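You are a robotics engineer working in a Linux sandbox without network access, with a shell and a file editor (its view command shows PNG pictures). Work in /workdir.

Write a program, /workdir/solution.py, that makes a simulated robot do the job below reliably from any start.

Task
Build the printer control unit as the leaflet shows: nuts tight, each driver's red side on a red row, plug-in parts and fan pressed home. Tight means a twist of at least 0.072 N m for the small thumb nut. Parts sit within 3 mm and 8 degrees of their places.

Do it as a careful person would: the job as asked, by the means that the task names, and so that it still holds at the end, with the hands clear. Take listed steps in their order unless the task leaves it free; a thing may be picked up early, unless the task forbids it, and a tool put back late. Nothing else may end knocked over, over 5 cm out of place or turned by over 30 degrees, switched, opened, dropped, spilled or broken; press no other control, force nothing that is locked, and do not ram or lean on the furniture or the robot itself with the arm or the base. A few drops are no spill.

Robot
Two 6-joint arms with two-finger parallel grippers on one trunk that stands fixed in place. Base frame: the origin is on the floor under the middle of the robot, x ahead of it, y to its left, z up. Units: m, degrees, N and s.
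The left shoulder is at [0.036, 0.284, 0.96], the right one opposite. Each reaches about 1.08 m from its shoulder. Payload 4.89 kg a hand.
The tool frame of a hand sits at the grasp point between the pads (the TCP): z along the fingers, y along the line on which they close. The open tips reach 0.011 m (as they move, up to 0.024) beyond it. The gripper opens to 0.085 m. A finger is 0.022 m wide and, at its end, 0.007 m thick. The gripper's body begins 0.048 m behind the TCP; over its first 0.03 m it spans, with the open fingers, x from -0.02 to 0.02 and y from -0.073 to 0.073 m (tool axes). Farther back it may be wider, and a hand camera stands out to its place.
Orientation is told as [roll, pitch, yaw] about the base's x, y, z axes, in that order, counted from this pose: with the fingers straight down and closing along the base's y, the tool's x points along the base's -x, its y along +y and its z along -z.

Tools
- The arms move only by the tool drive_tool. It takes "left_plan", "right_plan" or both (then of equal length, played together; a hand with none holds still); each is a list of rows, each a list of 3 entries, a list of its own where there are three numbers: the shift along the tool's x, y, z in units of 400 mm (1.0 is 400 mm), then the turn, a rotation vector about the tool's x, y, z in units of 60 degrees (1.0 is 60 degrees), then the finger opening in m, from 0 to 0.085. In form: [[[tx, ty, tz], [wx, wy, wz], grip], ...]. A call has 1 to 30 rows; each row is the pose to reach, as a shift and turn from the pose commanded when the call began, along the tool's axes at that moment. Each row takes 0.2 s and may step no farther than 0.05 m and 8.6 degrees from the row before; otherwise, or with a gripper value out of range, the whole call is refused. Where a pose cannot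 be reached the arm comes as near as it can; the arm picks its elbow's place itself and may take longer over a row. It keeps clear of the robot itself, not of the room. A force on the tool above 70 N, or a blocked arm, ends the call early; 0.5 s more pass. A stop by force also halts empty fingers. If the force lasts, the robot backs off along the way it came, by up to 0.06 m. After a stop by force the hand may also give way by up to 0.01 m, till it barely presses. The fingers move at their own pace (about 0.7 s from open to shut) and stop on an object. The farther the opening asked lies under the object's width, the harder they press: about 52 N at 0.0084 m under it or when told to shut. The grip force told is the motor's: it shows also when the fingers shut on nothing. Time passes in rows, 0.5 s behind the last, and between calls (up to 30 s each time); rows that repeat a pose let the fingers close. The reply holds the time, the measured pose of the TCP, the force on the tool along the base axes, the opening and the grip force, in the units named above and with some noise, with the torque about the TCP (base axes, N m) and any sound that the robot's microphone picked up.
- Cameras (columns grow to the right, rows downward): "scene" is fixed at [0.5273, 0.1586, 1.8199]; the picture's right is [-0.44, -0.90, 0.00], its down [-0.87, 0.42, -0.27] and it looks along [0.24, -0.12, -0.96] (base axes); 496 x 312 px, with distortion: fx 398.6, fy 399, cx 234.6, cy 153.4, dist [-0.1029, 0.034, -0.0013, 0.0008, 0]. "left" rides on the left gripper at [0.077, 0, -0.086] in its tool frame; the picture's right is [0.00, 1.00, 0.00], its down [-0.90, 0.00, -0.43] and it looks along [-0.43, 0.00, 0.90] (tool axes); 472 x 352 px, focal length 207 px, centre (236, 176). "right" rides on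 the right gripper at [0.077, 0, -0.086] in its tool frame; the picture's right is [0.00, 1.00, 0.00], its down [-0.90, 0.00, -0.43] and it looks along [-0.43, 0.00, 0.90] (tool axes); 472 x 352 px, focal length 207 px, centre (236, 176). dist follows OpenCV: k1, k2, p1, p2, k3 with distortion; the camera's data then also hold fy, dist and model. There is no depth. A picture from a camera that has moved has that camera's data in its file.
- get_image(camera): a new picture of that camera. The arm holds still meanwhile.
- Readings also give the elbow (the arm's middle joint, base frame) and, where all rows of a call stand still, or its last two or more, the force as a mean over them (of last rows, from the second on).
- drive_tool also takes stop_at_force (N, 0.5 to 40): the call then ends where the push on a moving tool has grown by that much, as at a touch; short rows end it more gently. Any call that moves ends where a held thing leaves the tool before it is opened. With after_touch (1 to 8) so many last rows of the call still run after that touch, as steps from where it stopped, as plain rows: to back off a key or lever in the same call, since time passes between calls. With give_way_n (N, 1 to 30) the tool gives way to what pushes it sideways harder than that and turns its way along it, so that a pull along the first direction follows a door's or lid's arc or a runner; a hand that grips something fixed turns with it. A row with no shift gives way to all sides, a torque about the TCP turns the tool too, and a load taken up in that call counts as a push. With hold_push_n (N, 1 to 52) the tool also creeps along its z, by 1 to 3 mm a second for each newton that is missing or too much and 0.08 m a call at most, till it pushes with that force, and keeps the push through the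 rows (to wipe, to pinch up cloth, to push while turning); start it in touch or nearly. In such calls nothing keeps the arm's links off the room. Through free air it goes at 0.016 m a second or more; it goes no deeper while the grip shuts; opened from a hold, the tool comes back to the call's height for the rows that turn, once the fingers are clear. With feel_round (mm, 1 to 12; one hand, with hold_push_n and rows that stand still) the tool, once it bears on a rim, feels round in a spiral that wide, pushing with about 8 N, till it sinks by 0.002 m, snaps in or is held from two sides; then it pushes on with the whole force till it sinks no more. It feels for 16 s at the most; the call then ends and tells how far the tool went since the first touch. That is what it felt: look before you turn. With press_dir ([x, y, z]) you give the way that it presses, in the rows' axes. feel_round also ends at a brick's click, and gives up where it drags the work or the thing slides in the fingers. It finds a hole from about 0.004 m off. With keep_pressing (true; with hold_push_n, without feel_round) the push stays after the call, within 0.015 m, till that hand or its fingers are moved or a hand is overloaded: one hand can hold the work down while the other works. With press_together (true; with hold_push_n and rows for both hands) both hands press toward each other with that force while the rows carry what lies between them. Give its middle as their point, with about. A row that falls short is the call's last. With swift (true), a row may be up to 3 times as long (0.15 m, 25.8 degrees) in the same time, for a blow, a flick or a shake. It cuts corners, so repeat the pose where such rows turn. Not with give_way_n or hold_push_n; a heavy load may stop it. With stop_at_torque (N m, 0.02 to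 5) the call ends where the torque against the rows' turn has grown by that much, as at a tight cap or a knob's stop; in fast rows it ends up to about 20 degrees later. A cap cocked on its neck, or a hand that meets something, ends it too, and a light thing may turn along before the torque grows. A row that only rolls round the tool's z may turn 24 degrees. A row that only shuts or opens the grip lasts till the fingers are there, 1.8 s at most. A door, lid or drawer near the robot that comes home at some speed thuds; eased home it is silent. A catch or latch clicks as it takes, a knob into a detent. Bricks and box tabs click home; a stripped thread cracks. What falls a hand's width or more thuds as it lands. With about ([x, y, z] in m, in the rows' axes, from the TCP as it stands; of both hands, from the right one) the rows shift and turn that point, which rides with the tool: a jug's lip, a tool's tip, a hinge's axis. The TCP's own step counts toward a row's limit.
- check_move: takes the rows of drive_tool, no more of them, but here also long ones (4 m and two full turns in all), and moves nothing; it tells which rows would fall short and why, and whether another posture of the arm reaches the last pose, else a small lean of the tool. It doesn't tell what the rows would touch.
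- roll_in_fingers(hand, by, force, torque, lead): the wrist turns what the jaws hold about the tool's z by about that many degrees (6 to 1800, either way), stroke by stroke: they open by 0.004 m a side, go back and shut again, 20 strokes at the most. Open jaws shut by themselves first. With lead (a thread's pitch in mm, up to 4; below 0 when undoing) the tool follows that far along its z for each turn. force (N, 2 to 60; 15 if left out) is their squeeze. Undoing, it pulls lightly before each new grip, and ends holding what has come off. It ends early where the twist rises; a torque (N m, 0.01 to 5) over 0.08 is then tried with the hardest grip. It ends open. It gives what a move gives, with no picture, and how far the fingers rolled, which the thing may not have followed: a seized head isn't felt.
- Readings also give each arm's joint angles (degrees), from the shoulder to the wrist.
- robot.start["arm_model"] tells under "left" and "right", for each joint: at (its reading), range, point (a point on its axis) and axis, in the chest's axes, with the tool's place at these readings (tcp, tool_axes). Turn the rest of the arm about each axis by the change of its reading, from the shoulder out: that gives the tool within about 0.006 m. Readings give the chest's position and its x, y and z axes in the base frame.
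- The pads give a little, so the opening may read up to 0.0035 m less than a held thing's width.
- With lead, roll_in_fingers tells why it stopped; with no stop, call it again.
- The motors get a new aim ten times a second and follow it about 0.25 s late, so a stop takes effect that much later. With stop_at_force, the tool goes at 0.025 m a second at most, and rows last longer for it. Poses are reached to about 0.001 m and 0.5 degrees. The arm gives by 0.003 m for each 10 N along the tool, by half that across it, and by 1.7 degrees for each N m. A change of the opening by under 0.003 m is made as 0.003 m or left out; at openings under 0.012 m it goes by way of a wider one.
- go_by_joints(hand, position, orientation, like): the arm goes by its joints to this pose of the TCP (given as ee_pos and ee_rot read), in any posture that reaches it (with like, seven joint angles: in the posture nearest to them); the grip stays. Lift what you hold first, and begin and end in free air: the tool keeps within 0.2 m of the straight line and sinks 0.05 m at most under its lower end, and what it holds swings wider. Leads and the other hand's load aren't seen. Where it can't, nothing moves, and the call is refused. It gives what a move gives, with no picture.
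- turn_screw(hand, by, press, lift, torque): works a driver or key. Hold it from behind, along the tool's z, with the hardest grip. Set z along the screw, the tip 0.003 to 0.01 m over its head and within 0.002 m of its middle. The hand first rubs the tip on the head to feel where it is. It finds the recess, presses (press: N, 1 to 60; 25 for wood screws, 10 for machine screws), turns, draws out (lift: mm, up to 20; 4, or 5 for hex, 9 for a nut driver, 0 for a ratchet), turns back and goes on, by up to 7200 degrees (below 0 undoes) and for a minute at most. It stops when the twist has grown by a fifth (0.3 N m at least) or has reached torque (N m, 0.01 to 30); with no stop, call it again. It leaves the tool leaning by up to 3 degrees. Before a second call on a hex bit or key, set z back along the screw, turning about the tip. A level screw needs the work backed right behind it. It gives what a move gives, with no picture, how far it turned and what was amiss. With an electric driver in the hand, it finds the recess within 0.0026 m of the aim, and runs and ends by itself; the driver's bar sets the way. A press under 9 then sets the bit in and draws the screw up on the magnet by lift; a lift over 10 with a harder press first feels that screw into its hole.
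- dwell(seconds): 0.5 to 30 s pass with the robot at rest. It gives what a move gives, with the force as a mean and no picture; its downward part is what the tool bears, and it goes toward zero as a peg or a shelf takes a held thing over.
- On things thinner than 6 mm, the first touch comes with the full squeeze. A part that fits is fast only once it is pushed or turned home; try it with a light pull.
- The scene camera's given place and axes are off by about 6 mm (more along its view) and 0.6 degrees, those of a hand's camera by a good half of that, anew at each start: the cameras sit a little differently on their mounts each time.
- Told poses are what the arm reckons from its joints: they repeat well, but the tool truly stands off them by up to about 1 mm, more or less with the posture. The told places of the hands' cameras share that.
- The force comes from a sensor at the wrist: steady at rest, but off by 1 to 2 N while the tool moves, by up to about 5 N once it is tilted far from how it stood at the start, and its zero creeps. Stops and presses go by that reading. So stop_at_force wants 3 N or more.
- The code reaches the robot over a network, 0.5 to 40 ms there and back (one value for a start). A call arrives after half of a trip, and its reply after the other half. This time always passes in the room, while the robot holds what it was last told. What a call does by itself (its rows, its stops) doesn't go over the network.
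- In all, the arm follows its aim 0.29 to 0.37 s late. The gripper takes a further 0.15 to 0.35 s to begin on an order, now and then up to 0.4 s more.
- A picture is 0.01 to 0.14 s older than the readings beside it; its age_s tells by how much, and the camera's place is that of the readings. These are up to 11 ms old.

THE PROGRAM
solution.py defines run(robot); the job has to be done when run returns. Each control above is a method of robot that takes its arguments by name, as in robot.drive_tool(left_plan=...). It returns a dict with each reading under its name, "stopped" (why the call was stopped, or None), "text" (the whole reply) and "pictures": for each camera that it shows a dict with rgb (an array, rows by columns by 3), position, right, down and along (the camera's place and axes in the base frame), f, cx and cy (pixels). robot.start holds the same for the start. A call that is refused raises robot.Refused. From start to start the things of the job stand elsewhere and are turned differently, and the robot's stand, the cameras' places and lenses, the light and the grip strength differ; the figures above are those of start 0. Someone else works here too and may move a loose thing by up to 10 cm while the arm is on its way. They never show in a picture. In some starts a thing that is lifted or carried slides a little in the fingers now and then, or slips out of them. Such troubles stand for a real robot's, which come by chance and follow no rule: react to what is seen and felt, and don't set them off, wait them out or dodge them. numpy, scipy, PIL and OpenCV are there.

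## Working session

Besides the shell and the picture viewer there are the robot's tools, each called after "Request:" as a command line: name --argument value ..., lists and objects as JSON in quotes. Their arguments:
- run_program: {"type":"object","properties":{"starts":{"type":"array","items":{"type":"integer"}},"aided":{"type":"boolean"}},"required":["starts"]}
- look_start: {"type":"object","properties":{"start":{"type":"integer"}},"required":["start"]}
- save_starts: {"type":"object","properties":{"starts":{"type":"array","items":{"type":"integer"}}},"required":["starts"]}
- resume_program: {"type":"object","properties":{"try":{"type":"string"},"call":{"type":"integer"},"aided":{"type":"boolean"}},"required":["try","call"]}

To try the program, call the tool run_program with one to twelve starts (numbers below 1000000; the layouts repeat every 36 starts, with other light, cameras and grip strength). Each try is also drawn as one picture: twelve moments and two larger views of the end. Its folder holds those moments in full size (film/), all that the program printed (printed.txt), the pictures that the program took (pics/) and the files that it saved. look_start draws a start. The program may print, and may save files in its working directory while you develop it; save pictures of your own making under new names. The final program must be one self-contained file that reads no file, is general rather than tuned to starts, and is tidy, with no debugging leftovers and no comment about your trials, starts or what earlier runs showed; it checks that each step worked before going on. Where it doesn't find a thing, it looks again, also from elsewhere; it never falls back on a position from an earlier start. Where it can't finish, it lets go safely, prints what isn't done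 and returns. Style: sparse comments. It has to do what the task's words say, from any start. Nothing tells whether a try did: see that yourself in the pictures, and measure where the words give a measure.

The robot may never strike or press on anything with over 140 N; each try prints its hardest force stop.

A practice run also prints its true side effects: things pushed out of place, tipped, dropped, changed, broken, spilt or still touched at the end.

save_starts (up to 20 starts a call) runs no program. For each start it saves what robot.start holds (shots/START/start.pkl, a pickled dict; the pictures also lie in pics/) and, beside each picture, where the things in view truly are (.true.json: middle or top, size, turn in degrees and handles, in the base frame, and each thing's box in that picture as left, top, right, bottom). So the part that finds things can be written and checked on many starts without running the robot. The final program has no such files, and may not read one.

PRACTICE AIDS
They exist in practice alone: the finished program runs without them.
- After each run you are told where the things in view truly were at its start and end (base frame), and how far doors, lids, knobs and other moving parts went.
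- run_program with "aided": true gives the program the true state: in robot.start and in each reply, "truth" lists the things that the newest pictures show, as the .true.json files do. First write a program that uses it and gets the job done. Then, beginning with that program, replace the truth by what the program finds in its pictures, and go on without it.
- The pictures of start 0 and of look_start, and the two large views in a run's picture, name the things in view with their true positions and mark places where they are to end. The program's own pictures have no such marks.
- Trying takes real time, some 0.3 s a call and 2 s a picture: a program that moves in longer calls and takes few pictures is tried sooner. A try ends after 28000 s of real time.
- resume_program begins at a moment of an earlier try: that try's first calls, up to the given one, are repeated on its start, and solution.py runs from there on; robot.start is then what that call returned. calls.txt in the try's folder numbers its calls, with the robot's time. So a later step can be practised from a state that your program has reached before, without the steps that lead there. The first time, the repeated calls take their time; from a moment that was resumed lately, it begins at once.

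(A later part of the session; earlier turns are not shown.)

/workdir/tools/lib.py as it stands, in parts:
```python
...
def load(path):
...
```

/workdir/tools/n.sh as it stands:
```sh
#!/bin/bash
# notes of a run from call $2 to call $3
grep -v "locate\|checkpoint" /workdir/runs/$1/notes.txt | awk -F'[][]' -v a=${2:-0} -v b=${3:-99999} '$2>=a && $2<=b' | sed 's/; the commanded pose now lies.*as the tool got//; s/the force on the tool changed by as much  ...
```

```bash
cd /workdir && cat dev/p9_build.py
```

```text
# ---------------------------------------------------------------- building the unit

class Slot:
    """A place for a part on the supply or the board. entry is how many mm above its seat the part first meets it."""

    def __init__(self, kind, base, x, y, z, entry):
        self.kind, self.base, self.offset, self.entry = kind, base, frame(np.array([x, y, z]) * MM), entry
        self.fit = {'standoff': 'loose', 'board': 'loose', 'nut': 'screw'}.get(kind, 'push')
        self.thing, self.arm, self.turn, self.snaps, self.done = None, None, 0, 0, False

    def seat(self, scene):
        return self.seats(scene)[self.turn]

    def seats(self, scene):
        seat = scene.one(self.base).pose @ self.offset
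        return [seat @ frame(R=R) for R in turns(self.kind)] if self.kind not in KEYED else [seat]

    def point(self, site):
        """Where the slot will be with the supply at this site."""
        return apply(site, self.offset[:3, 3] + Z * (DECK + STANDOFF_TOP) * MM * (self.base == 'board'))


KEYED = ('board', 'driver')
TWIST = 0.13
NUT_GRIP = 9  # mm from a nut's seat to the fingertips, which have to clear the sockets


def leaflet():
    """The slots in the order in which the leaflet fills them."""
    board = DECK + STANDOFF_TOP
    return [*(Slot('standoff', 'supply', x, y, DECK, STUD_TOP - DECK - 1.5) for x, y in STUDS),
            Slot('board', 'supply', 0, 0, board, STUD_TOP - board - 1.5),
            *(Slot('nut', 'supply', x, y, board + PCB_TOP, STUD_TOP - board - PCB_TOP - 0.9) for x, y in STUDS),
            *(Slot(kind, 'board', x, y, SOCKET_TOP, -SHAPES[kind].corners[:, 2].min() / MM)
              for kind in ('driver', *FUSES, 'plug', 'relay') for x, y in SOCKETS[kind]),
            Slot('fan', 'supply', 0, 0, BLOCK_TOP, 6.9)]


class Builder(Handler):
    def __init__(self, robot):
        super().__init__(robot)
        self.slots = leaflet()

    def setters(self, slot, site):
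        """The arms that reach a slot with the supply at this site."""
        return [arm for arm in self.arms if arm.spans(slot.point(site) + Z * (SHAPES[slot.kind].corners[:, 2].max() + 0.03))]

    def pickers(self, kind, setters):
        """The arms that should take a part from the table so that one of the setters gets it."""
        return setters if kind in ROUND + ('board',) else [self.other(arm) for arm in setters]

    def lane(self, site, points):
        """How many mm points lie outside the ground that the supply needs, on its way and at the site."""
        supply = self.scene.one('supply')
        local, way = (apply(inv(supply.pose), p)[..., :2] for p in (points, site[:3, 3]))
        outside = [np.linalg.norm(np.maximum(np.abs(local - way * t) - supply.shape.half[0, :2], 0), axis=-1)
                   for t in np.linspace(0, 1, 12)]
        return np.min(outside, 0) / MM, outside[-1] / MM

    def in_the_way(self, site):
        things = [thing for thing in self.scene.things if not thing.placed]
        lanes = [self.lane(site, apply(thing.pose, thing.shape.corners if thing.shape.radius < 0.03 else thing.shape.dots[::9]))
                 for thing in things]
        start = self.scene.one('supply').pose
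        return [thing for thing, (passing, staying) in zip(things, lanes)
                if passing.min() < min(6, self.lane(start, apply(thing.pose, thing.shape.corners))[0].min() - 1)
                or staying.min() < (5 if thing.kind in FIXTURES else 18)]

    def choose_site(self):
        """Where the supply should stand so that the hands reach all slots, with the least clearing and carrying."""
        scene, supply, options = self.scene, self.scene.one('supply'), []
        for way in itertools.product(np.arange(0, -0.27, -0.015), np.arange(-0.24, 0.25, 0.015), [0]):
            site = shifted(supply.pose, way)
            if (apply(site, supply.shape.corners)[:, 0].min() < scene.front - 5 * MM
                    or max(slot.point(site)[0] for slot in self.slots) > scene.back - 0.105):
                continue
            pickers = [self.pickers(slot.kind, self.setters(slot, site)) for slot in self.slots]
            if all(pickers):
                options.append((6 * np.linalg.norm(way), site, pickers))
        reach = {thing: [arm for arm in self.arms if arm.spans(thing.centre)] for thing in scene.things}
        best = (np.inf, None)
        for cost, site, pickers in sorted(options, key=lambda option: option[0]):
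            blocking = self.in_the_way(site) if cost < best[0] else [supply]
            if not any(thing.kind in FIXTURES + ('board', 'large nut') for thing in blocking):
                for slot, arms in zip(self.slots, pickers):
                    cost += 0.1 * (len(arms) == 1) + np.mean([thing in blocking or not set(arms) & set(reach[thing])
                                                              for thing in scene.loose(slot.kind)] or 0)
                best = min(best, (cost, site), key=lambda option: option[0])
        return best[1]

    def draw_supply(self, site):
        scene, supply = self.scene, self.scene.one('supply')

        def uses(arm, thing, grasp, T):
            end = shifted(T, site[:3, 3] - supply.pose[:3, 3])
            return 0 if arm.leeway(end, above(end, 40)) > 0 else None

        arm, _ = self.pick(lambda: [supply], uses)
        arm.line(shifted(arm.pose, (site[:3, 3] - supply.pose[:3, 3]) * (1, 1, 0)), step=5, rest=1, stop_at_force=35)
        NOTE('dragged', arm.force, arm.width)
        self.let_go(arm, back=45)
        arm.grip(85)
        scene.review(arm.look(), supply)

    def position_supply(self):
        """Clears a lane and draws the supply to where both hands can work on it."""
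        scene, supply = self.scene, self.scene.one('supply')
        site = self.choose_site()
        NOTE('site', site[:3, 3], [t.kind for t in self.in_the_way(site)])
        for _ in range(14):
            blocking = self.in_the_way(site)
            if not blocking:
                break
            self.clear(blocking, site)
        if gap(site, supply.pose)[0] > 5:
            self.draw_supply(site)

    def clear(self, blocking, site):
        def keep_out(points):
            passing, staying = self.lane(site, points)
            return np.minimum(passing + 15, staying - 12) * (passing > 18)

        def pickers(thing):
            return self.pickers(thing.kind, self.setters(next(slot for slot in self.slots if slot.kind == thing.kind), site))

        def uses(arm, thing, grasp, T):
            place = self.resting_place(arm, thing, inv(T) @ thing.pose, grasp.width, pickers(thing), keep_out)
            return None if place is None else 0

        arm, _ = self.pick(lambda: [thing for thing in self.in_the_way(site) if thing.kind in FROM_ABOVE], uses)
        self.put_down(arm, pickers(arm.held), keep_out)

    def berth(self, arm, slot, tool, width):
        """The cost and the number of the best seat for a part held with the tool so; or None."""
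        options, now = [], joints(arm.hand, arm.pose)[5]
        for k, seat in enumerate(slot.seats(self.scene)):
            T = seat @ tool
            if arm.leeway(T, shifted(T, Z * 0.04)) > 0:
                roll = joints(arm.hand, T)[5]
                options.append((abs(roll) / 200 + abs(roll - now) / 400, k, T))
        best, strays = (np.inf,), [thing for thing in self.scene.loose(slot.kind) if thing.perched(self.scene)] * (not arm.held)
        for cost, k, T in sorted(options, key=lambda option: option[0]):
            if cost < best[0]:
                room = min(self.scene.room(gripper(round(width + margin)), above(T, margin / 4), strays) for margin in (0, 5))
                best = min(best, (cost + 0.5 * max(2 - room, 0), k)) if room > 0.2 else best
        return best if len(best) > 1 else None

    def fetch(self, slot):
        """Gets a part for the slot into a hand that can set it in."""
        @functools.lru_cache(maxsize=None)
        def takers(arm):
            found = [(self.berth(arm, slot, grasp.tool, grasp.width), grasp) for grasp in top_grasps(slot.kind)
                     if grasp.tool[2, 2] < -0.999 and (slot.kind not in ROUND or abs(grasp.tool[0, 1]) > 0.999)]
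            return [(berth[0], grasp) for berth, grasp in found if berth]

        def direct(arm, grasp, tool):
            if grasp.use == 'set':
                berth = self.berth(arm, slot, tool, grasp.width)
                return berth and berth[0]
            return 0 if grasp.use == 'pass' and takers(self.other(arm)) else None

        def uses(arm, thing, grasp, T):
            cost = direct(arm, grasp, inv(thing.pose) @ T)
            if cost is None and self.resting_place(arm, thing, inv(T) @ thing.pose, grasp.width, pickers, use=direct) is not None:
                return 3 * (grasp.use != 'move')
            return 5 if cost is None and self.scene.lodged(thing) else cost

        pickers = self.pickers(slot.kind, [arm for arm in self.arms if takers(arm)])
        if not pickers:
            raise Setback('neither hand can get at its place')
        for _ in range(6):
            arm, grasp = self.pick(lambda: self.scene.loose(slot.kind), uses)
            if direct(arm, grasp, inv(arm.hold)) is None:
                self.put_down(arm, pickers, use=direct)
            elif grasp.use == 'set':
                return arm
            else:
                return self.hand_over(arm, takers(self.other(arm)))
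        raise Setback('it could not be brought within reach')

    def sight(self, arm, slot):
        """Measures the slot's base, and the part in the fingers, in one picture."""
        view, base = arm.look(), self.scene.one(slot.base)
        if not self.scene.locate(base, view, [(arm.held.shape, view.tool @ arm.hold)] if arm.held else []):
            raise Moved(f'the {base.kind} is not where it was')
        NOTE(DEBUG[-1])
        if arm.held and (arm.held.kind not in FUSES or arm.shaken):
            self.measure_hold(arm, view)

    def hover(self, arm, slot, choose):
        """The tool pose that holds the part just above its slot, on the seat chosen before or on the best one now."""
        berth = self.berth(arm, slot, inv(arm.hold), arm.span)
        if not berth:
            raise Setback('it cannot be set in as it is held')
        slot.turn = berth[1] if choose else slot.turn
        return shifted(slot.seat(self.scene) @ inv(arm.hold), Z * (slot.entry + 3) * MM)

    def aim(self, arm, slot):
        """Brings the held part to just above its slot."""
        for attempt in range(6):
            hover = self.hover(arm, slot, attempt == 0)
            off, turned = gap(arm.pose, hover)
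            if attempt == 0 or off > 12 or turned > 8:
                self.travel(arm, shifted(hover, Z * 7 * MM))
            else:
                if off < 1.2 and turned < 1.5:
                    return
                arm.line(hover, step=5, rest=1)
            self.sight(arm, slot)
        raise Setback('it does not keep still in the fingers')

    def rise(self, arm, slot):
        """How many mm the held part stands above its seat."""
        return ((arm.pose @ arm.hold)[2, 3] - slot.seat(self.scene)[2, 3]) / MM

    def touch(self, arm, slot, aside=0.0):
        """Lowers the held part until it bears, so many mm beside its seat; gives its height over the seat."""
        T = slot.seat(self.scene) @ inv(arm.hold) @ frame(Y * aside * MM)
        if self.rise(arm, slot) < slot.entry + 1:
            arm.line(shifted(arm.pose, Z * 4 * MM), step=4)
        arm.settle(shifted(T, Z * (slot.entry + 3) * MM))
        arm.line(shifted(T, -Z * 1.5 * MM), step=2, rest=1, stop_at_force=5)
        self.check_grip(arm)
        NOTE('touch', slot.kind, aside, 'rise %.1f' % self.rise(arm, slot), (apply(inv(T), arm.pose[:3, 3])[:2] / MM).round(1))
        return self.rise(arm, slot)

    def slip_on(self, arm, slot, radius):
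        """Lowers a part over its studs, feeling for them if it bears on their tips; tells whether it went on."""
        def on():
            return self.rise(arm, slot) < 2 if slot.fit == 'loose' else self.rise(arm, slot) < slot.entry + 2 and arm.caught()

        self.touch(arm, slot)
        if not on():
            arm.feel(8, radius)
            NOTE('  felt: rise %.1f' % self.rise(arm, slot))
            self.check_grip(arm)
            return on()
        return True

    def press_in(self, arm, slot, radius):
        """Pushes a plug-in part into its socket; tells whether it went in.

        A first touch on the rim tells how far the part is from the camera, which a picture leaves unsure.
        """
        hand, snaps = gripper(round(arm.span)), arm.snaps
        aside = max((-2.2, 2.2), key=lambda y: self.scene.room(hand, arm.pose @ frame(np.array([0, y, 3]) * MM)))
        error = self.touch(arm, slot, aside) - slot.entry
        part = arm.pose @ arm.hold
        sight = part[:3, 3] - (arm.pose @ arm.mount)[:3, 3] if arm.seen else Z
        arm.hold = inv(arm.pose) @ shifted(part, -sight / sight[2] * np.clip(error, -4, 4) * MM)
        if abs(error) > 4:
            return False
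        if self.touch(arm, slot) > slot.entry - 0.6:
            arm.feel(25, radius)
            NOTE('  felt: rise %.1f' % self.rise(arm, slot))
        rise = self.rise(arm, slot)
        entered = arm.snaps > snaps or rise < slot.entry - 0.6 or rise < slot.entry + 0.5 and arm.caught()
        if entered and arm.snaps == snaps:
            arm.press((25, 50, 52))
            NOTE('  pushed: rise %.1f' % self.rise(arm, slot), arm.force)
        self.check_grip(arm)
        if arm.snaps > snaps or entered and self.rise(arm, slot) < slot.entry - 0.6 and arm.caught():
            return True
        arm.hold = inv(arm.pose) @ shifted(arm.pose @ arm.hold, Z * (min(rise, slot.entry) - self.rise(arm, slot)) * MM)
        return False

    def insert(self, arm, slot):
        for radius in (2, 3, 4):
            if slot.kind in FUSES or slot.fit == 'push' and radius > 2:
                self.inspect(arm, self.hover(arm, slot, True)[:3, :3])
            self.aim(arm, slot)
            if (self.press_in if slot.fit == 'push' else self.slip_on)(arm, slot, radius):
                return
            held_fast = arm.line(shifted(arm.pose, Z * max(slot.entry + 6 - self.rise(arm, slot), 4) * MM), step=3, stop_at_force=arm.force[2] + 8)
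            self.check_grip(arm)
            if held_fast:
                NOTE('held fast')
                return
        raise Setback('it does not go in')

    def upright(self, arm, slot, height, opening):
        """The tool straight over a slot, turned much as it is now, with the fingertips so many mm above the seat."""
        point = apply(slot.seat(self.scene), Z * (height + fingertip(opening)) * MM)
        return frame(point, Rotation.align_vectors([-Z], [arm.pose[:3, 2]])[0].as_matrix() @ arm.pose[:3, :3])

    def probe(self, arm, slot):
        """Touches the part in a slot with shut fingers, presses a plug-in part home, and gives its height over the seat."""
        T = self.upright(arm, slot, SHAPES[slot.kind].corners[:, 2].max() / MM, 0)
        clear = shifted(T, Z * (slot.entry + 7) * MM)
        arm.line(shifted(arm.pose, Z * max(clear[2, 3] - arm.pose[2, 3], 0)), step=8)
        arm.line(clear, 0, step=8, rest=4)
        touched = arm.line(shifted(T, -Z * 3 * MM), step=3, rest=1, stop_at_force=4)
        rise = (arm.pose[2, 3] - T[2, 3]) / MM if touched else np.inf
        NOTE('probe', slot.kind, '%.1f' % rise)
        if slot.fit == 'push' and rise < slot.entry + 1.5:
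            arm.press((25, 50) if rise < 2 else (25, 50, 52, 62))
            rise = (arm.pose[2, 3] - T[2, 3]) / MM
            NOTE('pressed', '%.1f' % rise, arm.force)
        arm.line(clear, step=8)
        return rise

    def roll(self, arm, slot, by, lead):
        """Rolls the nut in a slot between the fingers, which find its middle, and moves the unit's known place along."""
        reply = arm.call('roll_in_fingers', hand=arm.hand, by=by, force=15, torque=TWIST * (1 if by > 0 else 3), lead=lead)
        arm.opening = arm.width
        supply, off = self.scene.one('supply'), (arm.pose[:3, 3] - slot.seat(self.scene)[:3, 3]) * (1, 1, 0)
        self.scene.shift(supply, shifted(supply.pose, off))
        NOTE('rolled', reply['fingers rolled'], reply['stopped'], (off / MM).round(1), 'z %.1f' % (arm.pose[2, 3] / MM))
        return reply['stopped'], abs(reply['fingers rolled'])

    def tighten(self, arm, slot):
        """Turns a nut down until it is seated and twice in a row won't turn; takes it off again if it binds on the way."""
        height, bound = NUT_GRIP, False
        for by, lead in [(360, 0.7)] + [(1050, 0.05)] * 7:
            stopped, rolled = self.roll(arm, slot, by, lead)
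            confirmed, bound = bound and rolled < 120, 'twist' in str(stopped)
            if bound and confirmed and abs(height - NUT_GRIP) < 2.2:
                return True
            if stopped:
                height = NUT_GRIP + min(self.probe(arm, slot), 4)
                arm.line(self.upright(arm, slot, 22, 16), 25, step=8, rest=3)
            arm.line(self.upright(arm, slot, height if stopped else NUT_GRIP, 16), 25, step=4, rest=1, stop_at_force=6)
        if bound:
            self.roll(arm, slot, -1800, -0.7)
            arm.grip(0)
            arm.line(shifted(arm.pose, Z * 15 * MM), step=3, stop_at_force=6)
            arm.held, arm.hold, arm.span = slot.thing, inv(self.upright(arm, slot, 5, 16)) @ slot.seat(self.scene), 15.6
        return False

    def fill(self, slot):
        scene = self.scene
        if slot.thing:
            self.travel(slot.arm, self.upright(slot.arm, slot, slot.thing.shape.corners[:, 2].max() / MM + 15, 0), 25)
            self.sight(slot.arm, slot)
            if slot.fit == 'screw':
                slot.arm.line(self.upright(slot.arm, slot, NUT_GRIP, 16), step=4, rest=1, stop_at_force=6)
        else:
            if not any(arm.spans(slot.point(scene.one('supply').pose)) for arm in self.arms):
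                self.position_supply()
            slot.arm = self.fetch(slot)
            slot.snaps = slot.arm.snaps
            self.insert(slot.arm, slot)
            slot.thing = self.let_go(slot.arm, 6, 0 if slot.fit == 'screw' else 12)
            slot.thing.pose, slot.thing.placed = slot.seat(scene), True
        arm, rise = slot.arm, 0
        if slot.fit == 'screw' and not self.tighten(arm, slot):
            rise = np.inf
        elif slot.fit == 'push':
            rise = self.probe(arm, slot)
        slot.done = rise < (2.5 if arm.snaps > slot.snaps else 1)
        if not slot.done:
            thing, slot.thing = slot.thing, None
            thing.placed = False
            if np.isfinite(rise):
                thing.pose = shifted(thing.pose, Z * rise * MM)
            else:
                scene.things.remove(thing)
                if not arm.held:
                    self.search(slot.kind, thing.centre, 0.1)
            raise Setback('it is not home')

    def recover(self):
        """Frees the hands after a setback, and looks for what they have lost."""
        lost = []
        for arm in self.arms:
            if arm.held:
                arm.grip(0)
        for arm in sorted(self.arms, key=lambda arm: bool(arm.held and arm.gripping)):
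            if arm.held and arm.held.kind == 'supply':
                self.let_go(arm)
            elif arm.held and arm.gripping:
                with contextlib.suppress(Setback):
                    self.put_down(arm, self.arms)
            if arm.held and arm.gripping:
                self.set_free(arm, self.scene.height(arm.held.shape, arm.pose @ arm.hold) + 5)
            elif arm.held:
                lost.append((arm.held.kind, arm.pose[:3, 3]))
                arm.held = None
            if self.room(arm, arm.pose, arm.opening) < 25:
                arm.line(above(arm.pose, 30), step=10)
        for kind, point in lost:
            NOTE('lost', kind)
            if kind != 'board':
                self.search(kind, point, 0.15)
        if self.scene.sides and not self.scene.one('board'):
            self.survey()

    def attempt(self, step, kind=None):
        """Carries out a step, taking it up again after setbacks; gives the reason if it cannot be done."""
        setback = None
        for _ in range(6):
            try:
                if setback:
                    self.recover()
                if isinstance(setback, Moved):
                    self.survey()
                if isinstance(setback, Missing) and kind:
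                    self.search(kind, self.scene.one('supply').centre, 1)
                return step()
            except Setback as caught:
                setback = caught
                NOTE('SETBACK', kind, repr(caught), traceback.extract_tb(caught.__traceback__)[-1].name)
        return setback
```

```bash
cd /workdir && cat dev/p5_arm.py; cat dev/debug.py dev/g5.py dev/g8.py
```

```text
# ---------------------------------------------------------------- arms

UPPER_ARM, FOREARM, SIDESTEP, WRIST, HAND = 0.425, 0.392, 0.134, 0.1, 0.242
SHOULDER = np.array([0.06, 0.42, 0.96])
JOINT_LOW = np.array([-165, -90, 13, -60, 14, -171])
JOINT_HIGH = np.array([165, 108, 160, 268, 165, 171])
YIELD, SWAY = 0.5 * MM, 0.17 * MM  # how far the arm gives per newton, along the tool and across it
MIRROR = {'left': np.ones(3), 'right': np.array([1.0, -1.0, 1.0])}


class Setback(Exception):
    """A step did not go as planned and has to be taken up anew."""


class Missing(Setback):
    """A thing that is needed has to be searched for."""


class Moved(Setback):
    """The supply or the board has to be found anew."""


def joints(hand, T):
    """Joint angles for a tool pose."""
    x, z, p = (T[:3, k] * MIRROR[hand] for k in (0, 2, 3))
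    w = p - HAND * z - SHOULDER
    pan = -np.arcsin(min(SIDESTEP / np.hypot(w[0], w[1]), 1)) - np.arctan2(w[1], w[0])
    ahead, side = np.array([np.cos(pan), -np.sin(pan), 0]), np.array([np.sin(pan), np.cos(pan), 0])
    n = unit(np.cross(z, side))
    w = w - WRIST * n
    bend = ((w @ ahead) ** 2 + w[2] ** 2 - UPPER_ARM ** 2 - FOREARM ** 2) / (2 * UPPER_ARM * FOREARM)
    elbow = np.arccos(np.clip(bend, -1, 1))
    lift = np.arctan2(w @ ahead, w[2]) - np.arctan2(FOREARM * np.sin(elbow), UPPER_ARM + FOREARM * bend)
    return np.array([pan, lift, elbow, lift + elbow - np.arctan2(-n[2], n @ ahead), np.arccos(-z @ side),
                     np.arctan2(np.cross(n, x) @ z, -n @ x)]) / DEG


def tool_pose(hand, q):
    pan, lift, elbow, pitch, swing, roll = q * DEG
    ahead, side = np.array([np.cos(pan), -np.sin(pan), 0]), np.array([np.sin(pan), np.cos(pan), 0])
    n = ahead * np.cos(lift + elbow - pitch) - Z * np.sin(lift + elbow - pitch)
    z = np.cross(side, n) * np.sin(swing) - side * np.cos(swing)
    x = np.cross(z, n) * np.sin(roll) - n * np.cos(roll)
    p = SHOULDER - side * SIDESTEP + n * WRIST + z * HAND
    for length, angle in ((UPPER_ARM, lift), (FOREARM, lift + elbow)):
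        p = p + length * (ahead * np.sin(angle) + Z * np.cos(angle))
    x, z, p = (v * MIRROR[hand] for v in (x, z, p))
    return frame(p, axes(np.cross(z, x), z))


def straight(A, B, step=40, turn=7.5):
    """Poses from just after A to B, at most step mm and turn degrees apart."""
    distance, angle = gap(A, B)
    count = max(int(np.ceil(max(distance / step, angle / turn))), 1)
    change = np.concatenate([B[:3, 3] - A[:3, 3], rotvec(B @ inv(A))])
    return [nudged(A, change * k / count) for k in range(1, count + 1)]


class Arm:
    """One arm with its gripper and camera. Openings are in mm."""

    def __init__(self, robot, hand, readings):
        self.robot, self.hand, self.readings = robot, hand, readings
        self.opening = min(self.width, 85)
        self.mount = CAMERA
        self.held, self.hold, self.span, self.seen, self.shaken, self.snaps = None, None, 0, False, False, 0

    @property
    def pose(self):
        turn = Rotation.from_euler('xyz', self.readings[self.hand + '_ee_rot'], degrees=True)
        return frame(self.readings[self.hand + '_ee_pos'], turn.as_matrix() @ DOWN)

    @property
    def width(self):
        return self.readings[self.hand + '_grip_width'] / MM

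    @property
    def force(self):
        return np.array(self.readings[self.hand + '_ft_force'])

    @property
    def gripping(self):
        return self.opening == 0 and self.width > 0.8

    @property
    def fitting(self):
        """Whether the fingers stand as far apart as the faces that they were to close on."""
        return self.gripping and self.span - 3.8 < self.width < self.span + 2.5

    def spans(self, point):
        """Whether the hand can work at a point from straight above."""
        return joints(self.hand, downward(point + Z * 0.03))[2] > JOINT_LOW[2] + 6

    def leeway(self, *poses):
        """How many degrees the joints stay inside their limits at these poses; negative where the wrist hangs low."""
        q = np.array([joints(self.hand, T) for T in poses])
        wrist = WRIST * np.sin(q @ (0, DEG, DEG, -DEG, 0, 0)) - HAND * np.array([T[2, 2] for T in poses])
        return min((q - JOINT_LOW).min(), (JOINT_HIGH - q).min(), (wrist.min() - 0.125) / MM)

    def call(self, control, **arguments):
        try:
            reply = getattr(self.robot, control)(**arguments)
        except self.robot.Refused as refusal:
            raise Setback(f'{control} was refused: {refusal}')
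        self.readings.update(reply)
        self.snaps += 'snap' in str(reply.get('heard'))
        return reply

    def follow(self, path, opening=None, **options):
        """Drives through the poses; returns why the arm stopped early, if it did."""
        self.opening = self.opening if opening is None else float(np.clip(opening, 0, 85))
        while path:
            back, rows = inv(self.pose), []
            for T in path[:30]:
                turn = rotvec(back @ T) / DEG
                if rows and np.linalg.norm(turn) > 160:
                    break
                rows.append([((back @ T)[:3, 3] / 0.4).tolist(), (turn / 60).tolist(), self.opening * MM])
            path = path[len(rows):]
            stopped = self.call('drive_tool', **{self.hand + '_plan': rows}, **options)['stopped']
            if stopped:
                return stopped
        return None

    def line(self, T, opening=None, step=40, rest=0, **options):
        return self.follow(straight(self.pose, T, step) + [T] * rest, opening, **options)

    def settle(self, T):
        """Goes to a pose nearby as exactly as the arm can."""
        for _ in range(3):
            off = (self.pose[:3, 3] - T[:3, 3]) / MM
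            if np.hypot(*off[:2]) < 0.5 and abs(off[2]) < 1 and gap(self.pose, T)[1] < 0.5:
                break
            self.line(T, step=5)

    def ease_off(self, aside=np.zeros(3)):
        """Takes the push off the tool without pulling."""
        for share in (1, 0, 0):
            if self.force[2] > 6:
                self.line(shifted(self.pose, Z * (self.force[2] - 1) * YIELD - aside * share), step=8)

    def feel(self, force, radius):
        self.follow([self.pose] * 3, hold_push_n=force, press_dir=(-self.pose[2, :3]).tolist(), feel_round=radius)
        self.ease_off()

    def press(self, forces):
        """Presses down, harder each time, until it snaps. The arm bends sideways under load, which is made up for."""
        snaps, aside = self.snaps, np.zeros(3)
        for force in forces:
            if self.snaps == snaps:
                step = self.force * (1, 1, 0) * SWAY
                aside = aside + step
                if force > 52:
                    self.line(shifted(self.pose, step - Z * (force - self.force[2]) * 0.4 * MM), step=2, rest=3)
                else:
                    self.follow([shifted(self.pose, step)] * 8, hold_push_n=force, press_dir=(-self.pose[2, :3]).tolist())
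                NOTE('   press', force, self.force, self.snaps - snaps, round(self.pose[2, 3] / MM, 1))
        self.ease_off(aside)

    def caught(self):
        """Whether the held part resists a small move to either side, as it does on a stud or in a socket."""
        forces = []
        for step in (1.4, -2.8, 1.4):
            self.line(self.pose @ frame(Y * step * MM), rest=1)
            forces.append(self.force @ self.pose[:3, 1])
        NOTE('   caught', np.round(forces, 1), self.force[2])
        return forces[1] - forces[0] > 3 + 1.2 * max(self.force[2], 0)

    def grip(self, opening):
        self.follow([self.pose], opening)

    def look(self):
        return View(self.robot.get_image(camera=self.hand)['pictures'][self.hand], self)


# ==== development only
import pickle, time, traceback, base64, resource
np.set_printoptions(precision=4,suppress=True,linewidth=200,legacy='1.25')
LIMIT=[99]; NOTES=[]; TALK=[0]; SHOTS=[]; CALLS=[0]; ROBOT=[None]; LOOKS=[0]
def live(): return not isinstance(ROBOT[0].r,Replay)
def NOTE(*a):
    NOTES.append(f'[{CALLS[0]}] '+' '.join(map(str,a)))
    if live(): open('notes.txt','a').write(NOTES[-1]+'\n')
    elif TALK[0]: print(NOTES[-1])
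    if a[0]=='SETBACK' and sum('SETBACK' in n for n in NOTES)>=LIMIT[0]: raise End()
def _look(self):
    r=self.robot.get_image(camera=self.hand); p=dict(r['pictures'][self.hand]); v=View(p,self)
    p.update(hand=self.hand,state={k:x for k,x in self.readings.items() if k not in('pictures','text','truth','arm_model')},truth=r.get('truth'),call=CALLS[0],
             mount=self.mount,held=self.held.kind if self.held else None,hold=self.hold,
             things=[(t.kind,t.pose,t.shape.solids if t.kind=='other' else None,t.placed) for t in WORLD[0].scene.things] if WORLD else [])
    v.meta=p; v.number=LOOKS[0]; LOOKS[0]+=1
    if live(): pickle.dump(p,open('looks.pkl','ab'))
    return v
Arm.look=_look; WORLD=[]
def save(): NOTE('memory MB',resource.getrusage(resource.RUSAGE_SELF).ru_maxrss//1000,'cpu',round(time.process_time()))
class Counting:
    def __init__(s,r):
        s.r=r; s.start=r.start; s.Refused=r.Refused; ROBOT[0]=s
        if live(): pickle.dump(r.start,open('replies.pkl','wb'))
    def __getattr__(s,k):
        f=getattr(s.r,k)
        def g(**kw):
            CALLS[0]+=1
            try: r=f(**kw)
            except s.Refused as e: r=str(e)
            if live(): pickle.dump((k,kw,r),open('replies.pkl','ab'))
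            if isinstance(r,str): raise s.Refused(r)
            extra=[l for l in r['text'].split('\n') if l and not l.startswith(('left_','right_','time_s','chest','left joints allow','right joints allow','stopped','stops so far','hardest press','strokes','fingers rolled'))] if k!='get_image' else []
            why=(r.get('stopped') or '').replace('; the commanded pose is now the measured one','')
            if extra or (why and not('stop_at_force' in kw and 'as much as was asked' in why)): NOTE('   |',k,why,extra or '')
            return r
        return g
def stream(path):
    with open(path,'rb') as f:
        while True:
            try: yield pickle.load(f)
            except (EOFError,pickle.UnpicklingError): return
class End(BaseException): pass
class Replay:
    class Refused(Exception): pass
    def __init__(s,path,limit=None): s.it=stream(path+'/replies.pkl'); s.start=next(s.it); s.n=0; s.limit=limit or 1e9
    def __getattr__(s,k):
        def g(**kw):
            e=next(s.it,None)
            if s.n>=s.limit or e is None or e[0]!=k: raise End(s.n,k)
            s.n+=1
            if isinstance(e[2],str): raise s.Refused(e[2])
            return e[2]
        return g
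def checkpoint(w,name):
    sc=w.scene
    d=dict(scene={k:v for k,v in vars(sc).items() if k not in('things','recent')},mounts=[a.mount for a in w.arms],
           things=[(t.kind,t.pose,t.shape.solids if t.kind=='other' else None,t.placed,t.quality) for t in sc.things],
           slots=[(s.done,sc.things.index(s.thing) if s.thing in sc.things else None) for s in w.slots])
    if live(): open(f'cp_{name}.py','w').write(f'STATE={base64.b64encode(pickle.dumps(d))!r}\n')
    NOTE('== checkpoint',name,'call',CALLS[0],'t',w.arms[0].readings['time_s'])
def restore(w,state=None):
    d=pickle.loads(base64.b64decode(state or STATE)); sc=w.scene; vars(sc).update(d['scene'])
    for a,m in zip(w.arms,d['mounts']): a.mount=m
    for kind,pose,solids,placed,q in d['things']:
        t=Thing(kind,pose,solids and Shape(solids)); t.placed,t.quality=placed,q; sc.things.append(t)
    for s,(done,k) in zip(w.slots,d['slots']): s.done,s.thing=done,None if k is None else sc.things[k]
SKIP=(); LIMIT[0]=12
def main(w):
    w.attempt(w.survey); w.attempt(w.position_supply); checkpoint(w,'placed')
    for i,slot in enumerate(w.slots):
        if i in SKIP: continue
        NOTE('=== slot',i,slot.kind)
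        r=w.attempt(lambda:w.fill(slot),slot.kind)
        if r: print('not done',i,slot.kind,r); w.recover()
        checkpoint(w,str(i))
def run(robot):
    w=Builder(Counting(robot)); WORLD.append(w)
    try: main(w)
    except End: pass
    except Exception: traceback.print_exc(limit=-2)
    finally: save(); print(sum('SETBACK' in n for n in NOTES),'setbacks; done',sum(s.done for s in w.slots))
SKIP=(5,6,7,8,9,10,11,12,15,18); LIMIT[0]=8
```

```bash
cd /workdir && ls runs/ | tail -8; ls runs/023_start18; python3 - <<'E'
import pickle
def stream(path):
    with open(path,'rb') as f:
        while True:
            try: yield pickle.load(f)
            except Exception: return
it=list(stream('runs/023_start18/replies.pkl'))
for k in (119,120):
    print(it[k][2]['text'][:1800]); print('---')
E
tools/n.sh 023_start18 100 130 220
```

```text
022_start18
022_start23
022_start30
022_start4
023_start18
023_start23
023_start30
023_start4
calls.txt
cp_0.py
cp_1.py
cp_13.py
cp_2.py
cp_3.py
cp_4.py
cp_placed.py
film
film.png
looks.pkl
notes.txt
pics
printed.txt
replies.pkl
solution.py
time_s: 335.1
left_ee_pos: [0.8396, 0.2271, 0.7614]
left_ee_rot: [-20.1, 30.0, 39.7]
left_ft_force: [-15.5, 3.1, 50.7]
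left_mean force: [-10.02, 2.9, 35.19]
left_still pressing with: 50
left_wrist_torque: [-0.45, 0.41, -0.04]
left_grip_width: 0.0
left_grasp_force: 40.8
left_joint angles: [-5.5, 59.9, 0.0, 59.6, 105.9, 56.7, 35.6]
left_elbow: [0.4271, 0.4481, 1.1729]
right_ee_pos: [0.8348, 0.1551, 0.772]
right_ee_rot: [-0.6, -36.0, 0.9]
right_ft_force: [3.0, 1.4, 0.3]
right_mean force: [2.16, 0.98, 0.3]
right_wrist_torque: [0.02, -0.09, -0.01]
right_grip_width: 0.0192
right_grasp_force: 50.4
right_joint angles: [33.2, 73.0, 0.0, 42.5, 146.7, 108.8, 27.2]
right_elbow: [0.396, -0.1912, 1.084]
left joints allow a turn about the tool's z of: [210.0, -140.0]
chest position: [-0.0014, -0.0001, 0.9601]
chest axes: [[1.0, 0.0, 0.0016], [0.0, 1.0, 0.0003], [-0.0016, -0.0003, 1.0]]
stops so far: 2, the hardest at 70 N
---
time_s: 338.2
left_ee_pos: [0.8429, 0.2276, 0.7626]
left_ee_rot: [-20.7, 30.1, 39.5]
left_ft_force: [0.9, 1.8, 1.3]
left_wrist_torque: [-0.08, 0.01, -0.04]
left_grip_width: 0.0
left_grasp_force: 36.1
left_joint angles: [-5.6, 59.9, 0.0, 59.3, 105.9, 56.3, 35.4]
left_elbow: [0.4271, 0.4491, 1.173]
right_ee_pos: [0.8252, 0.1557, 0.8178]
right_ee_rot: [-0.7, -35.9, 0.9]
right_ft_force: [0.0, 0.4, 0.4]
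right_wrist_torque: [-0.01, 0.02, -0.01]
right_grip_width: 0.0
right_grasp_force: 39.0
right_joint angles: [33.7, 67.9, 0.0, 45.8, 144.7, 109.1, 27.6]
right_elbow: [0.384, -0.196, 1.12]
right joints allow a turn about the tool's z of: [140.0, -200.0]
chest position: [-0.0001, -0.0002, 0.9601]
chest axes: [[1.0, -0.0001, 0.0001], [0.0001, 1.0, 0.0002], [-0.0001, -0.0002, 1.0]]
stops so far: 3, the hardest at 215 N
stopped in row 10 (left hand): the force on the tool passed its limit at 215 N (the readings are from after the stop); the commanded pose is now the measured one
---
[103] touch board 0.0 rise 0.4 [-0.5 -0.6]
[105] === slot 13 red fuse
[114] descent red fuse move lowest False touched False early 0.1 [0.  0.3 0.5]
[115] grip width 19.2 of 19.2
[115] brace [[-0.6667 -0.7305 -0.148   0.8395]
[120]    | stopped in row 10: the force on the tool passed its limit at 215 N (the readings are from after the stop) 
[120] lifted stopped in row 10: the force on the tool passed its limit at 215 N (the readings are from after the stop); the commanded pose is now the measured one [0.  0.4 0.4] 0.0
[121] SETBACK red fuse Setback('it slipped from the fingers') check_grip
[122] lost red fuse
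```

```bash
cd /workdir && cat dev/p7_grasps.py; grep -n "def gripper" -A32 dev/p3_models.py; grep -n "def lodged" -A16 dev/p6_scene.py
```

```text
# ---------------------------------------------------------------- grasps (mm, in the part's frame)

PAD = 11
FROM_ABOVE = {  # closing axis, width, and where the fingertips end; held so, a part can be set in
    'standoff': [(X, 12.9, (0, 0, 2)), (X, 12.9, (0, 0, 7.5))], 'nut': [(X, 15.6, (0, 0, 6)), (X, 15.6, (0, 0, 8.5))],
    'board': [(Y, 56, (0, 0, -3)), (X, 17.5, (0, -17, 3))], 'driver': [(X, 9.4, (0, 0, 8))],
    'plug': [(Y, 15.9, (0, 0, 7.5)), (X, 12.1, (0, 0, 7.5))], 'relay': [(Y, 14.8, (0, 0, 10.5)), (X, 16.2, (0, 0, 10.5))],
    'supply': [(axis, width, (0, 44 * j, DECK + 1.5)) for axis, width in ((Y, 12), (X, 40.2)) for j in BOTH],
    'fan': [(Y, 40, (0, 0, 41)), (X, 44, (0, 0, 34))], **dict.fromkeys(FUSES, [(X, 5.2, (0, 0, 7))])}
FROM_SIDE = {  # closing axis, width, way of approach, fingertips; held so, a part's top is free for the other hand
    'standoff': [(Y, 12.9, X, (6, 0, -6))], 'nut': [(Y, 15.6, X, (7, 0, -5))], 'board': [], 'supply': [],
    'driver': [(Y, 20.5, X, (7, 0, -5.5)), (X, 15.25, Y, (0, 9.5, -5.5))],
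    'plug': [(Y, 15.9, X, (5.5, 0, -6)), (X, 12.1, Y, (0, 7.5, -6))],
    'relay': [(X, 16.2, Y, (0, 7, -3)), (Y, 14.8, X, (7.5, 0, -3))],
    'fan': [(Y, 5.5, X, (6, 44.15 * j, 18)) for j in BOTH] + [(X, 44, Y, (0, -22, 18))],
    **dict.fromkeys(FUSES, [(Y, 18.3, unit(X - Z / 16), (2, 0, -6.5)), (X, 3.9, Y, (0, 8.5, -6.5))])}


class Grasp:
    """A tool pose in a part's frame. Its use is 'set', 'pass' to the other hand, or only to 'move' the part."""

    def __init__(self, use, width, closing, approach, tip, lean=0, cost=0.0):
        self.use, self.width, self.cost = use, width, cost + abs(lean) / 30
        shift = PAD * lean / 45
        rise = (PAD - abs(shift)) * abs(np.sin(lean * DEG))
        self.tool = (frame((np.array(tip) - approach * rise) * MM, axes(closing, approach)) @ spin(Y, lean)
                     @ frame(np.array([shift, 0, -fingertip(width)]) * MM))


def turns(kind):
    """The turns about its own axis after which a part's faces lie as before."""
    return [rot(Z * yaw * DEG) for yaw in range(0, 360, 15 if kind in ROUND else 180)]


@functools.lru_cache
def top_grasps(kind):
    leans = (0, -10, 10, -20, 20) if kind in ('supply', 'board', 'standoff') else (0,)
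    return [Grasp('set', width, R @ closing, -Z, tip, lean, 0.4 * rank)
            for rank, (closing, width, tip) in enumerate(FROM_ABOVE[kind]) for R in turns(kind) for lean in leans]


@functools.lru_cache
def side_grasps(kind):
    return [Grasp('pass', width, R @ unit(np.cross(Z, approach)), R @ approach, R @ tip, cost=1)
            for _, width, approach, tip in FROM_SIDE[kind] for R in turns(kind)]


def usual_grasps(thing):
    return top_grasps(thing.kind) + side_grasps(thing.kind) + loose_grasps(thing)


def loose_grasps(thing):
    """Grasps across any pair of upright faces, upright or leaning."""
    shape, down = thing.shape, -thing.pose[2, :3]
    if thing.kind in LANDMARK:
        return []
    if thing.kind == 'fan':
        pinches = [(Y, 5.5, np.array([0, 44.15 * j, 18])) for j in BOTH] + [(X, 44, np.array([0, 0, 38]))]
    else:
        pinches = [(axis, 2 * shape.extent @ axis / MM, shape.centre / MM) for axis in (X, Y, Z)]
    grasps = []
    for (closing, width, middle), R in itertools.product(pinches, turns(thing.kind)):
        if abs(R @ closing @ down) < 0.55 and width < 60:
            closing = R @ closing * (1 if abs(closing[2]) < 1 else np.sign(R[0, 0]) or 1)
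            approach = unit(down - closing * (closing @ down))
            depth = min(((shape.corners / MM - middle) @ down).max() - 0.8, 8)
            grasps += [Grasp('move', width, closing, approach, middle + approach * depth, lean, 3)
                       for lean in (0, -12, 12, -24, 24, -36, 36, -45, 45)]
    return grasps


def awkward_grasps(thing):
    """Grasps from any side and off the middle of the pads, for a part that lies hemmed in."""
    dots, down, grasps = thing.shape.dots / MM, -thing.pose[2, :3], []
    if thing.shape.radius > 0.03:
        return grasps
    square = np.eye(3)[np.abs(down).argmin()]
    depth = max((dots @ down).max() - 0.8, (dots @ down).min() + 4)
    for yaw in range(0, 360, 15):
        closing = rot(down * yaw * DEG) @ unit(square - down * (square @ down))
        along = np.cross(closing, down)
        ends = (dots @ closing).min(), (dots @ closing).max()
        contacts = [dots[np.abs(dots @ closing - end) < 1.5] @ along for end in ends]
        first, last = max(x.min() for x in contacts) + 4 - PAD, min(x.max() for x in contacts) - 4 + PAD
        skew = 0 if thing.kind in ROUND and abs(down[2]) > 0.9 else abs((yaw + 45) % 90 - 45)
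        for offset in np.linspace(first, last, 5) if first < last else ():
            tip = closing * np.mean(ends) + along * offset + down * depth
            cost = 4 + skew / 25 + abs(offset - (first + last) / 2) / 10
            grasps += [Grasp('move', ends[1] - ends[0], closing, down, tip, lean, cost) for lean in (0, -12, 12, -24, 24, -36, 36)]
    return grasps


def bite(shape, tool, width):
    """How many mm the part's faces reach up between the pads."""
    x, y, z = apply(inv(tool), shape.dots).T / MM
    tip = fingertip(width)
    return min(tip - z[(np.abs(x) < PAD - 0.5) & (np.abs(side * y - width / 2) < 1.2)].min(initial=tip) for side in BOTH)


def above(T, mm):
    """The tool pose drawn back along the fingers."""
    return T @ frame(-Z * mm * MM)


127:def gripper(opening):
128-    """The hand in its tool frame: rubber, plate and backing of each finger, the links, the body, the camera."""
129-    g, tip, solids = opening / 2, fingertip(opening) - 0.4, []
130-    reach = np.linspace(g + 30, 63 + g / 4, 3)
131-    for j in BOTH:
132-        solids += [box('black', 0, j * (g + 0.65), 22, 1.3, tip - 37.5, tip),
133-                   box('steel', 0, j * (g + 3.9), 22, 5.2, tip - 37.5, tip),
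134-                   box('black', 0, j * (g + 9.65), 15, 6.3, tip - 37.5, tip - 6.8, trust=0.4),
135-                   box('black', 0, j * (g + 9), 28, 20, tip - 48, tip - 37.5, trust=0)]
136-        inner = np.linspace(g - 1, min(g, 14) + 5, 3)
137-        solids += [box('black', 0, j * (a + b) / 2, 39, b - a, tip - 62 - 19 * k, tip - 42 - 19 * k, trust=0)
138-                   for k, (a, b) in enumerate(zip(inner, reach))]
139-    return Shape(solids + [box('black', 0, 0, 44, 72, -80, -48, trust=0), box('black', 0, 0, 44, 130, -100, -75, trust=0),
140-                           rod('black', 0, 0, 84, -290, -80, trust=0), box('black', 66, 0, 56, 32, -125, -91, trust=0)])
141-
142-
212:    def lodged(self, thing):
213-        """Whether a plug-in part stands upright in the caddy, where it may sit tight."""
214-        return thing.kind not in STANDING and thing.pose[2, 2] > 0.9 and any(
215-            caddy.distance(thing.pose[:3, 3] - Z * 8 * MM) < 2 * MM for caddy in self.all('caddy'))
216-
217-    def on_unit(self, view, blob):
218-        """Whether a blob is seen against the supply, the board or what is built on them."""
219-        return any(self.accounts(thing, view, blob, 3) > 0.5 for thing in self.all(*LANDMARK))
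220-
221-    def hidden(self, camera, point):
222-        """Whether something stands between a camera and what lies at a point."""
223-        to = apply(inv(camera), point)
224-        solids = [(thing.shape, inv(camera) @ thing.pose) for thing in self.things if np.linalg.norm(thing.centre - point) > 8 * MM]
225-        return first_hit(solids, unit(to)[None])[0][0] < np.linalg.norm(to) - 10 * MM
226-
227-    def exposure(self, camera, thing):
228-        """The share of a thing that no other thing hides from a camera."""
```

```bash
cd /workdir && grep -h -E "lifted|brace|SETBACK|stuck" runs/0{19,20,21,22,23}_start18/notes.txt 2>/dev/null | cut -c1-200 | head -40; ls runs | grep start18; grep -n "caddy" dev/p3_models.py; python3 - <<'E'
import pickle
r=pickle.load(open('/workdir/runs/023_start18/replies.pkl','rb'))
for t in r['truth']:
    if 'fuse' in str(t.get('name')) or 'caddy' in str(t.get('name')): print(t)
E
```

```text
[155] SETBACK nut Moved('the supply is not where it was') sight
[257] SETBACK nut Setback('it could not be brought within reach') fetch
[307] SETBACK nut Setback('it cannot be set in as it is held') aim
[330] SETBACK nut Setback('it does not keep still in the fingers') aim
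[413] SETBACK nut Setback('it does not keep still in the fingers') aim
[476] SETBACK nut Setback('it cannot be set in as it is held') aim
[724] SETBACK red fuse Setback('the left arm did not arrive: stopped in row 15 (left hand): the held thing left the tool; the commanded pose is now the measured one') travel
[772] SETBACK red fuse Setback('it could not be made out well enough') pick
[803] SETBACK red fuse Setback('it could not be made out well enough') pick
[824] SETBACK red fuse Setback('the fingers did not get hold of it') take
[835] SETBACK red fuse Setback('the fingers did not get hold of it') take
[851] SETBACK red fuse Setback('the fingers did not get hold of it') take
[32] brace [[-0.635  -0.7332  0.2431  0.83  ]
[37] lifted None [  2.   -7.5 -18. ] 5.6
[112] SETBACK blue fuse Setback('it could not be made out well enough') pick
[184] SETBACK blue fuse Setback('it could not be made out well enough') pick
[249] SETBACK blue fuse Setback('it could not be made out well enough') pick
[295] SETBACK blue fuse Setback('there is no way to take hold of it') pick
[33] SETBACK standoff Setback('it slipped from the fingers') check_grip
[143] SETBACK nut Setback('the fingers did not get hold of it') take
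[260] SETBACK driver Setback('it has slid too far into the fingers to be passed on') hand_over
[277] SETBACK driver Setback('it has slid too far into the fingers to be passed on') hand_over
[457] brace None
[459] SETBACK red fuse Setback('the left arm did not arrive: None') travel
[490] SETBACK red fuse Setback('the right arm did not arrive: None') travel
[509] SETBACK red fuse Setback('the left arm did not arrive: None') travel
[518] SETBACK red fuse Setback('the fingers did not get hold of it') take
[527] SETBACK red fuse Setback('the fingers did not get hold of it') take
[536] SETBACK red fuse Setback('the fingers did not get hold of it') take
[605] SETBACK blue fuse Setback('it could not be made out well enough') pick
[683] SETBACK blue fuse Setback('it could not be made out well enough') pick
[115] brace [[-0.6667 -0.7305 -0.148   0.8395]
[120] lifted stopped in row 10 (left hand): the force on the tool passed its limit at 215 N (the readings are from after the stop); the commanded pose is now the measured one [0.  0.4 0.4] 0.0
[121] SETBACK red fuse Setback('it slipped from the fingers') check_grip
[134] brace None
[138] SETBACK red fuse Setback('the left arm did not arrive: stopped in row 15 (left hand): the held thing left the tool; the commanded pose is now the measured one') travel
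[167] SETBACK red fuse Setback('the fingers did not get hold of it') take
[176] SETBACK red fuse Setback('the fingers did not get hold of it') take
[194] SETBACK red fuse Missing('it is not to be seen') pick
[245] SETBACK red fuse Setback('the fingers did not get hold of it') take
018_start18
020_start18
021_start18
022_start18
023_start18
86:def caddy_solids():
99:    'supply': supply_solids(), 'board': board_solids(), 'caddy': caddy_solids(), 'fan': fan_solids(),
115:ROUND, FUSES, FIXTURES = ('standoff', 'nut', 'large nut'), ('red fuse', 'blue fuse'), ('supply', 'caddy', 'rest', 'other')
{'name': 'red fuse', 'centre': [0.846, 0.156, 0.747], 'size': [0.005, 0.019, 0.019], 'yaw': 2.0, 'tilt': 0, 'foot_top_z': [0.738, 0.757]}
{'name': 'blue fuse', 'centre': [0.956, 0.014, 0.732], 'size': [0.005, 0.019, 0.019], 'yaw': -53.0, 'tilt': 87, 'foot_top_z': [0.729, 0.736]}
```

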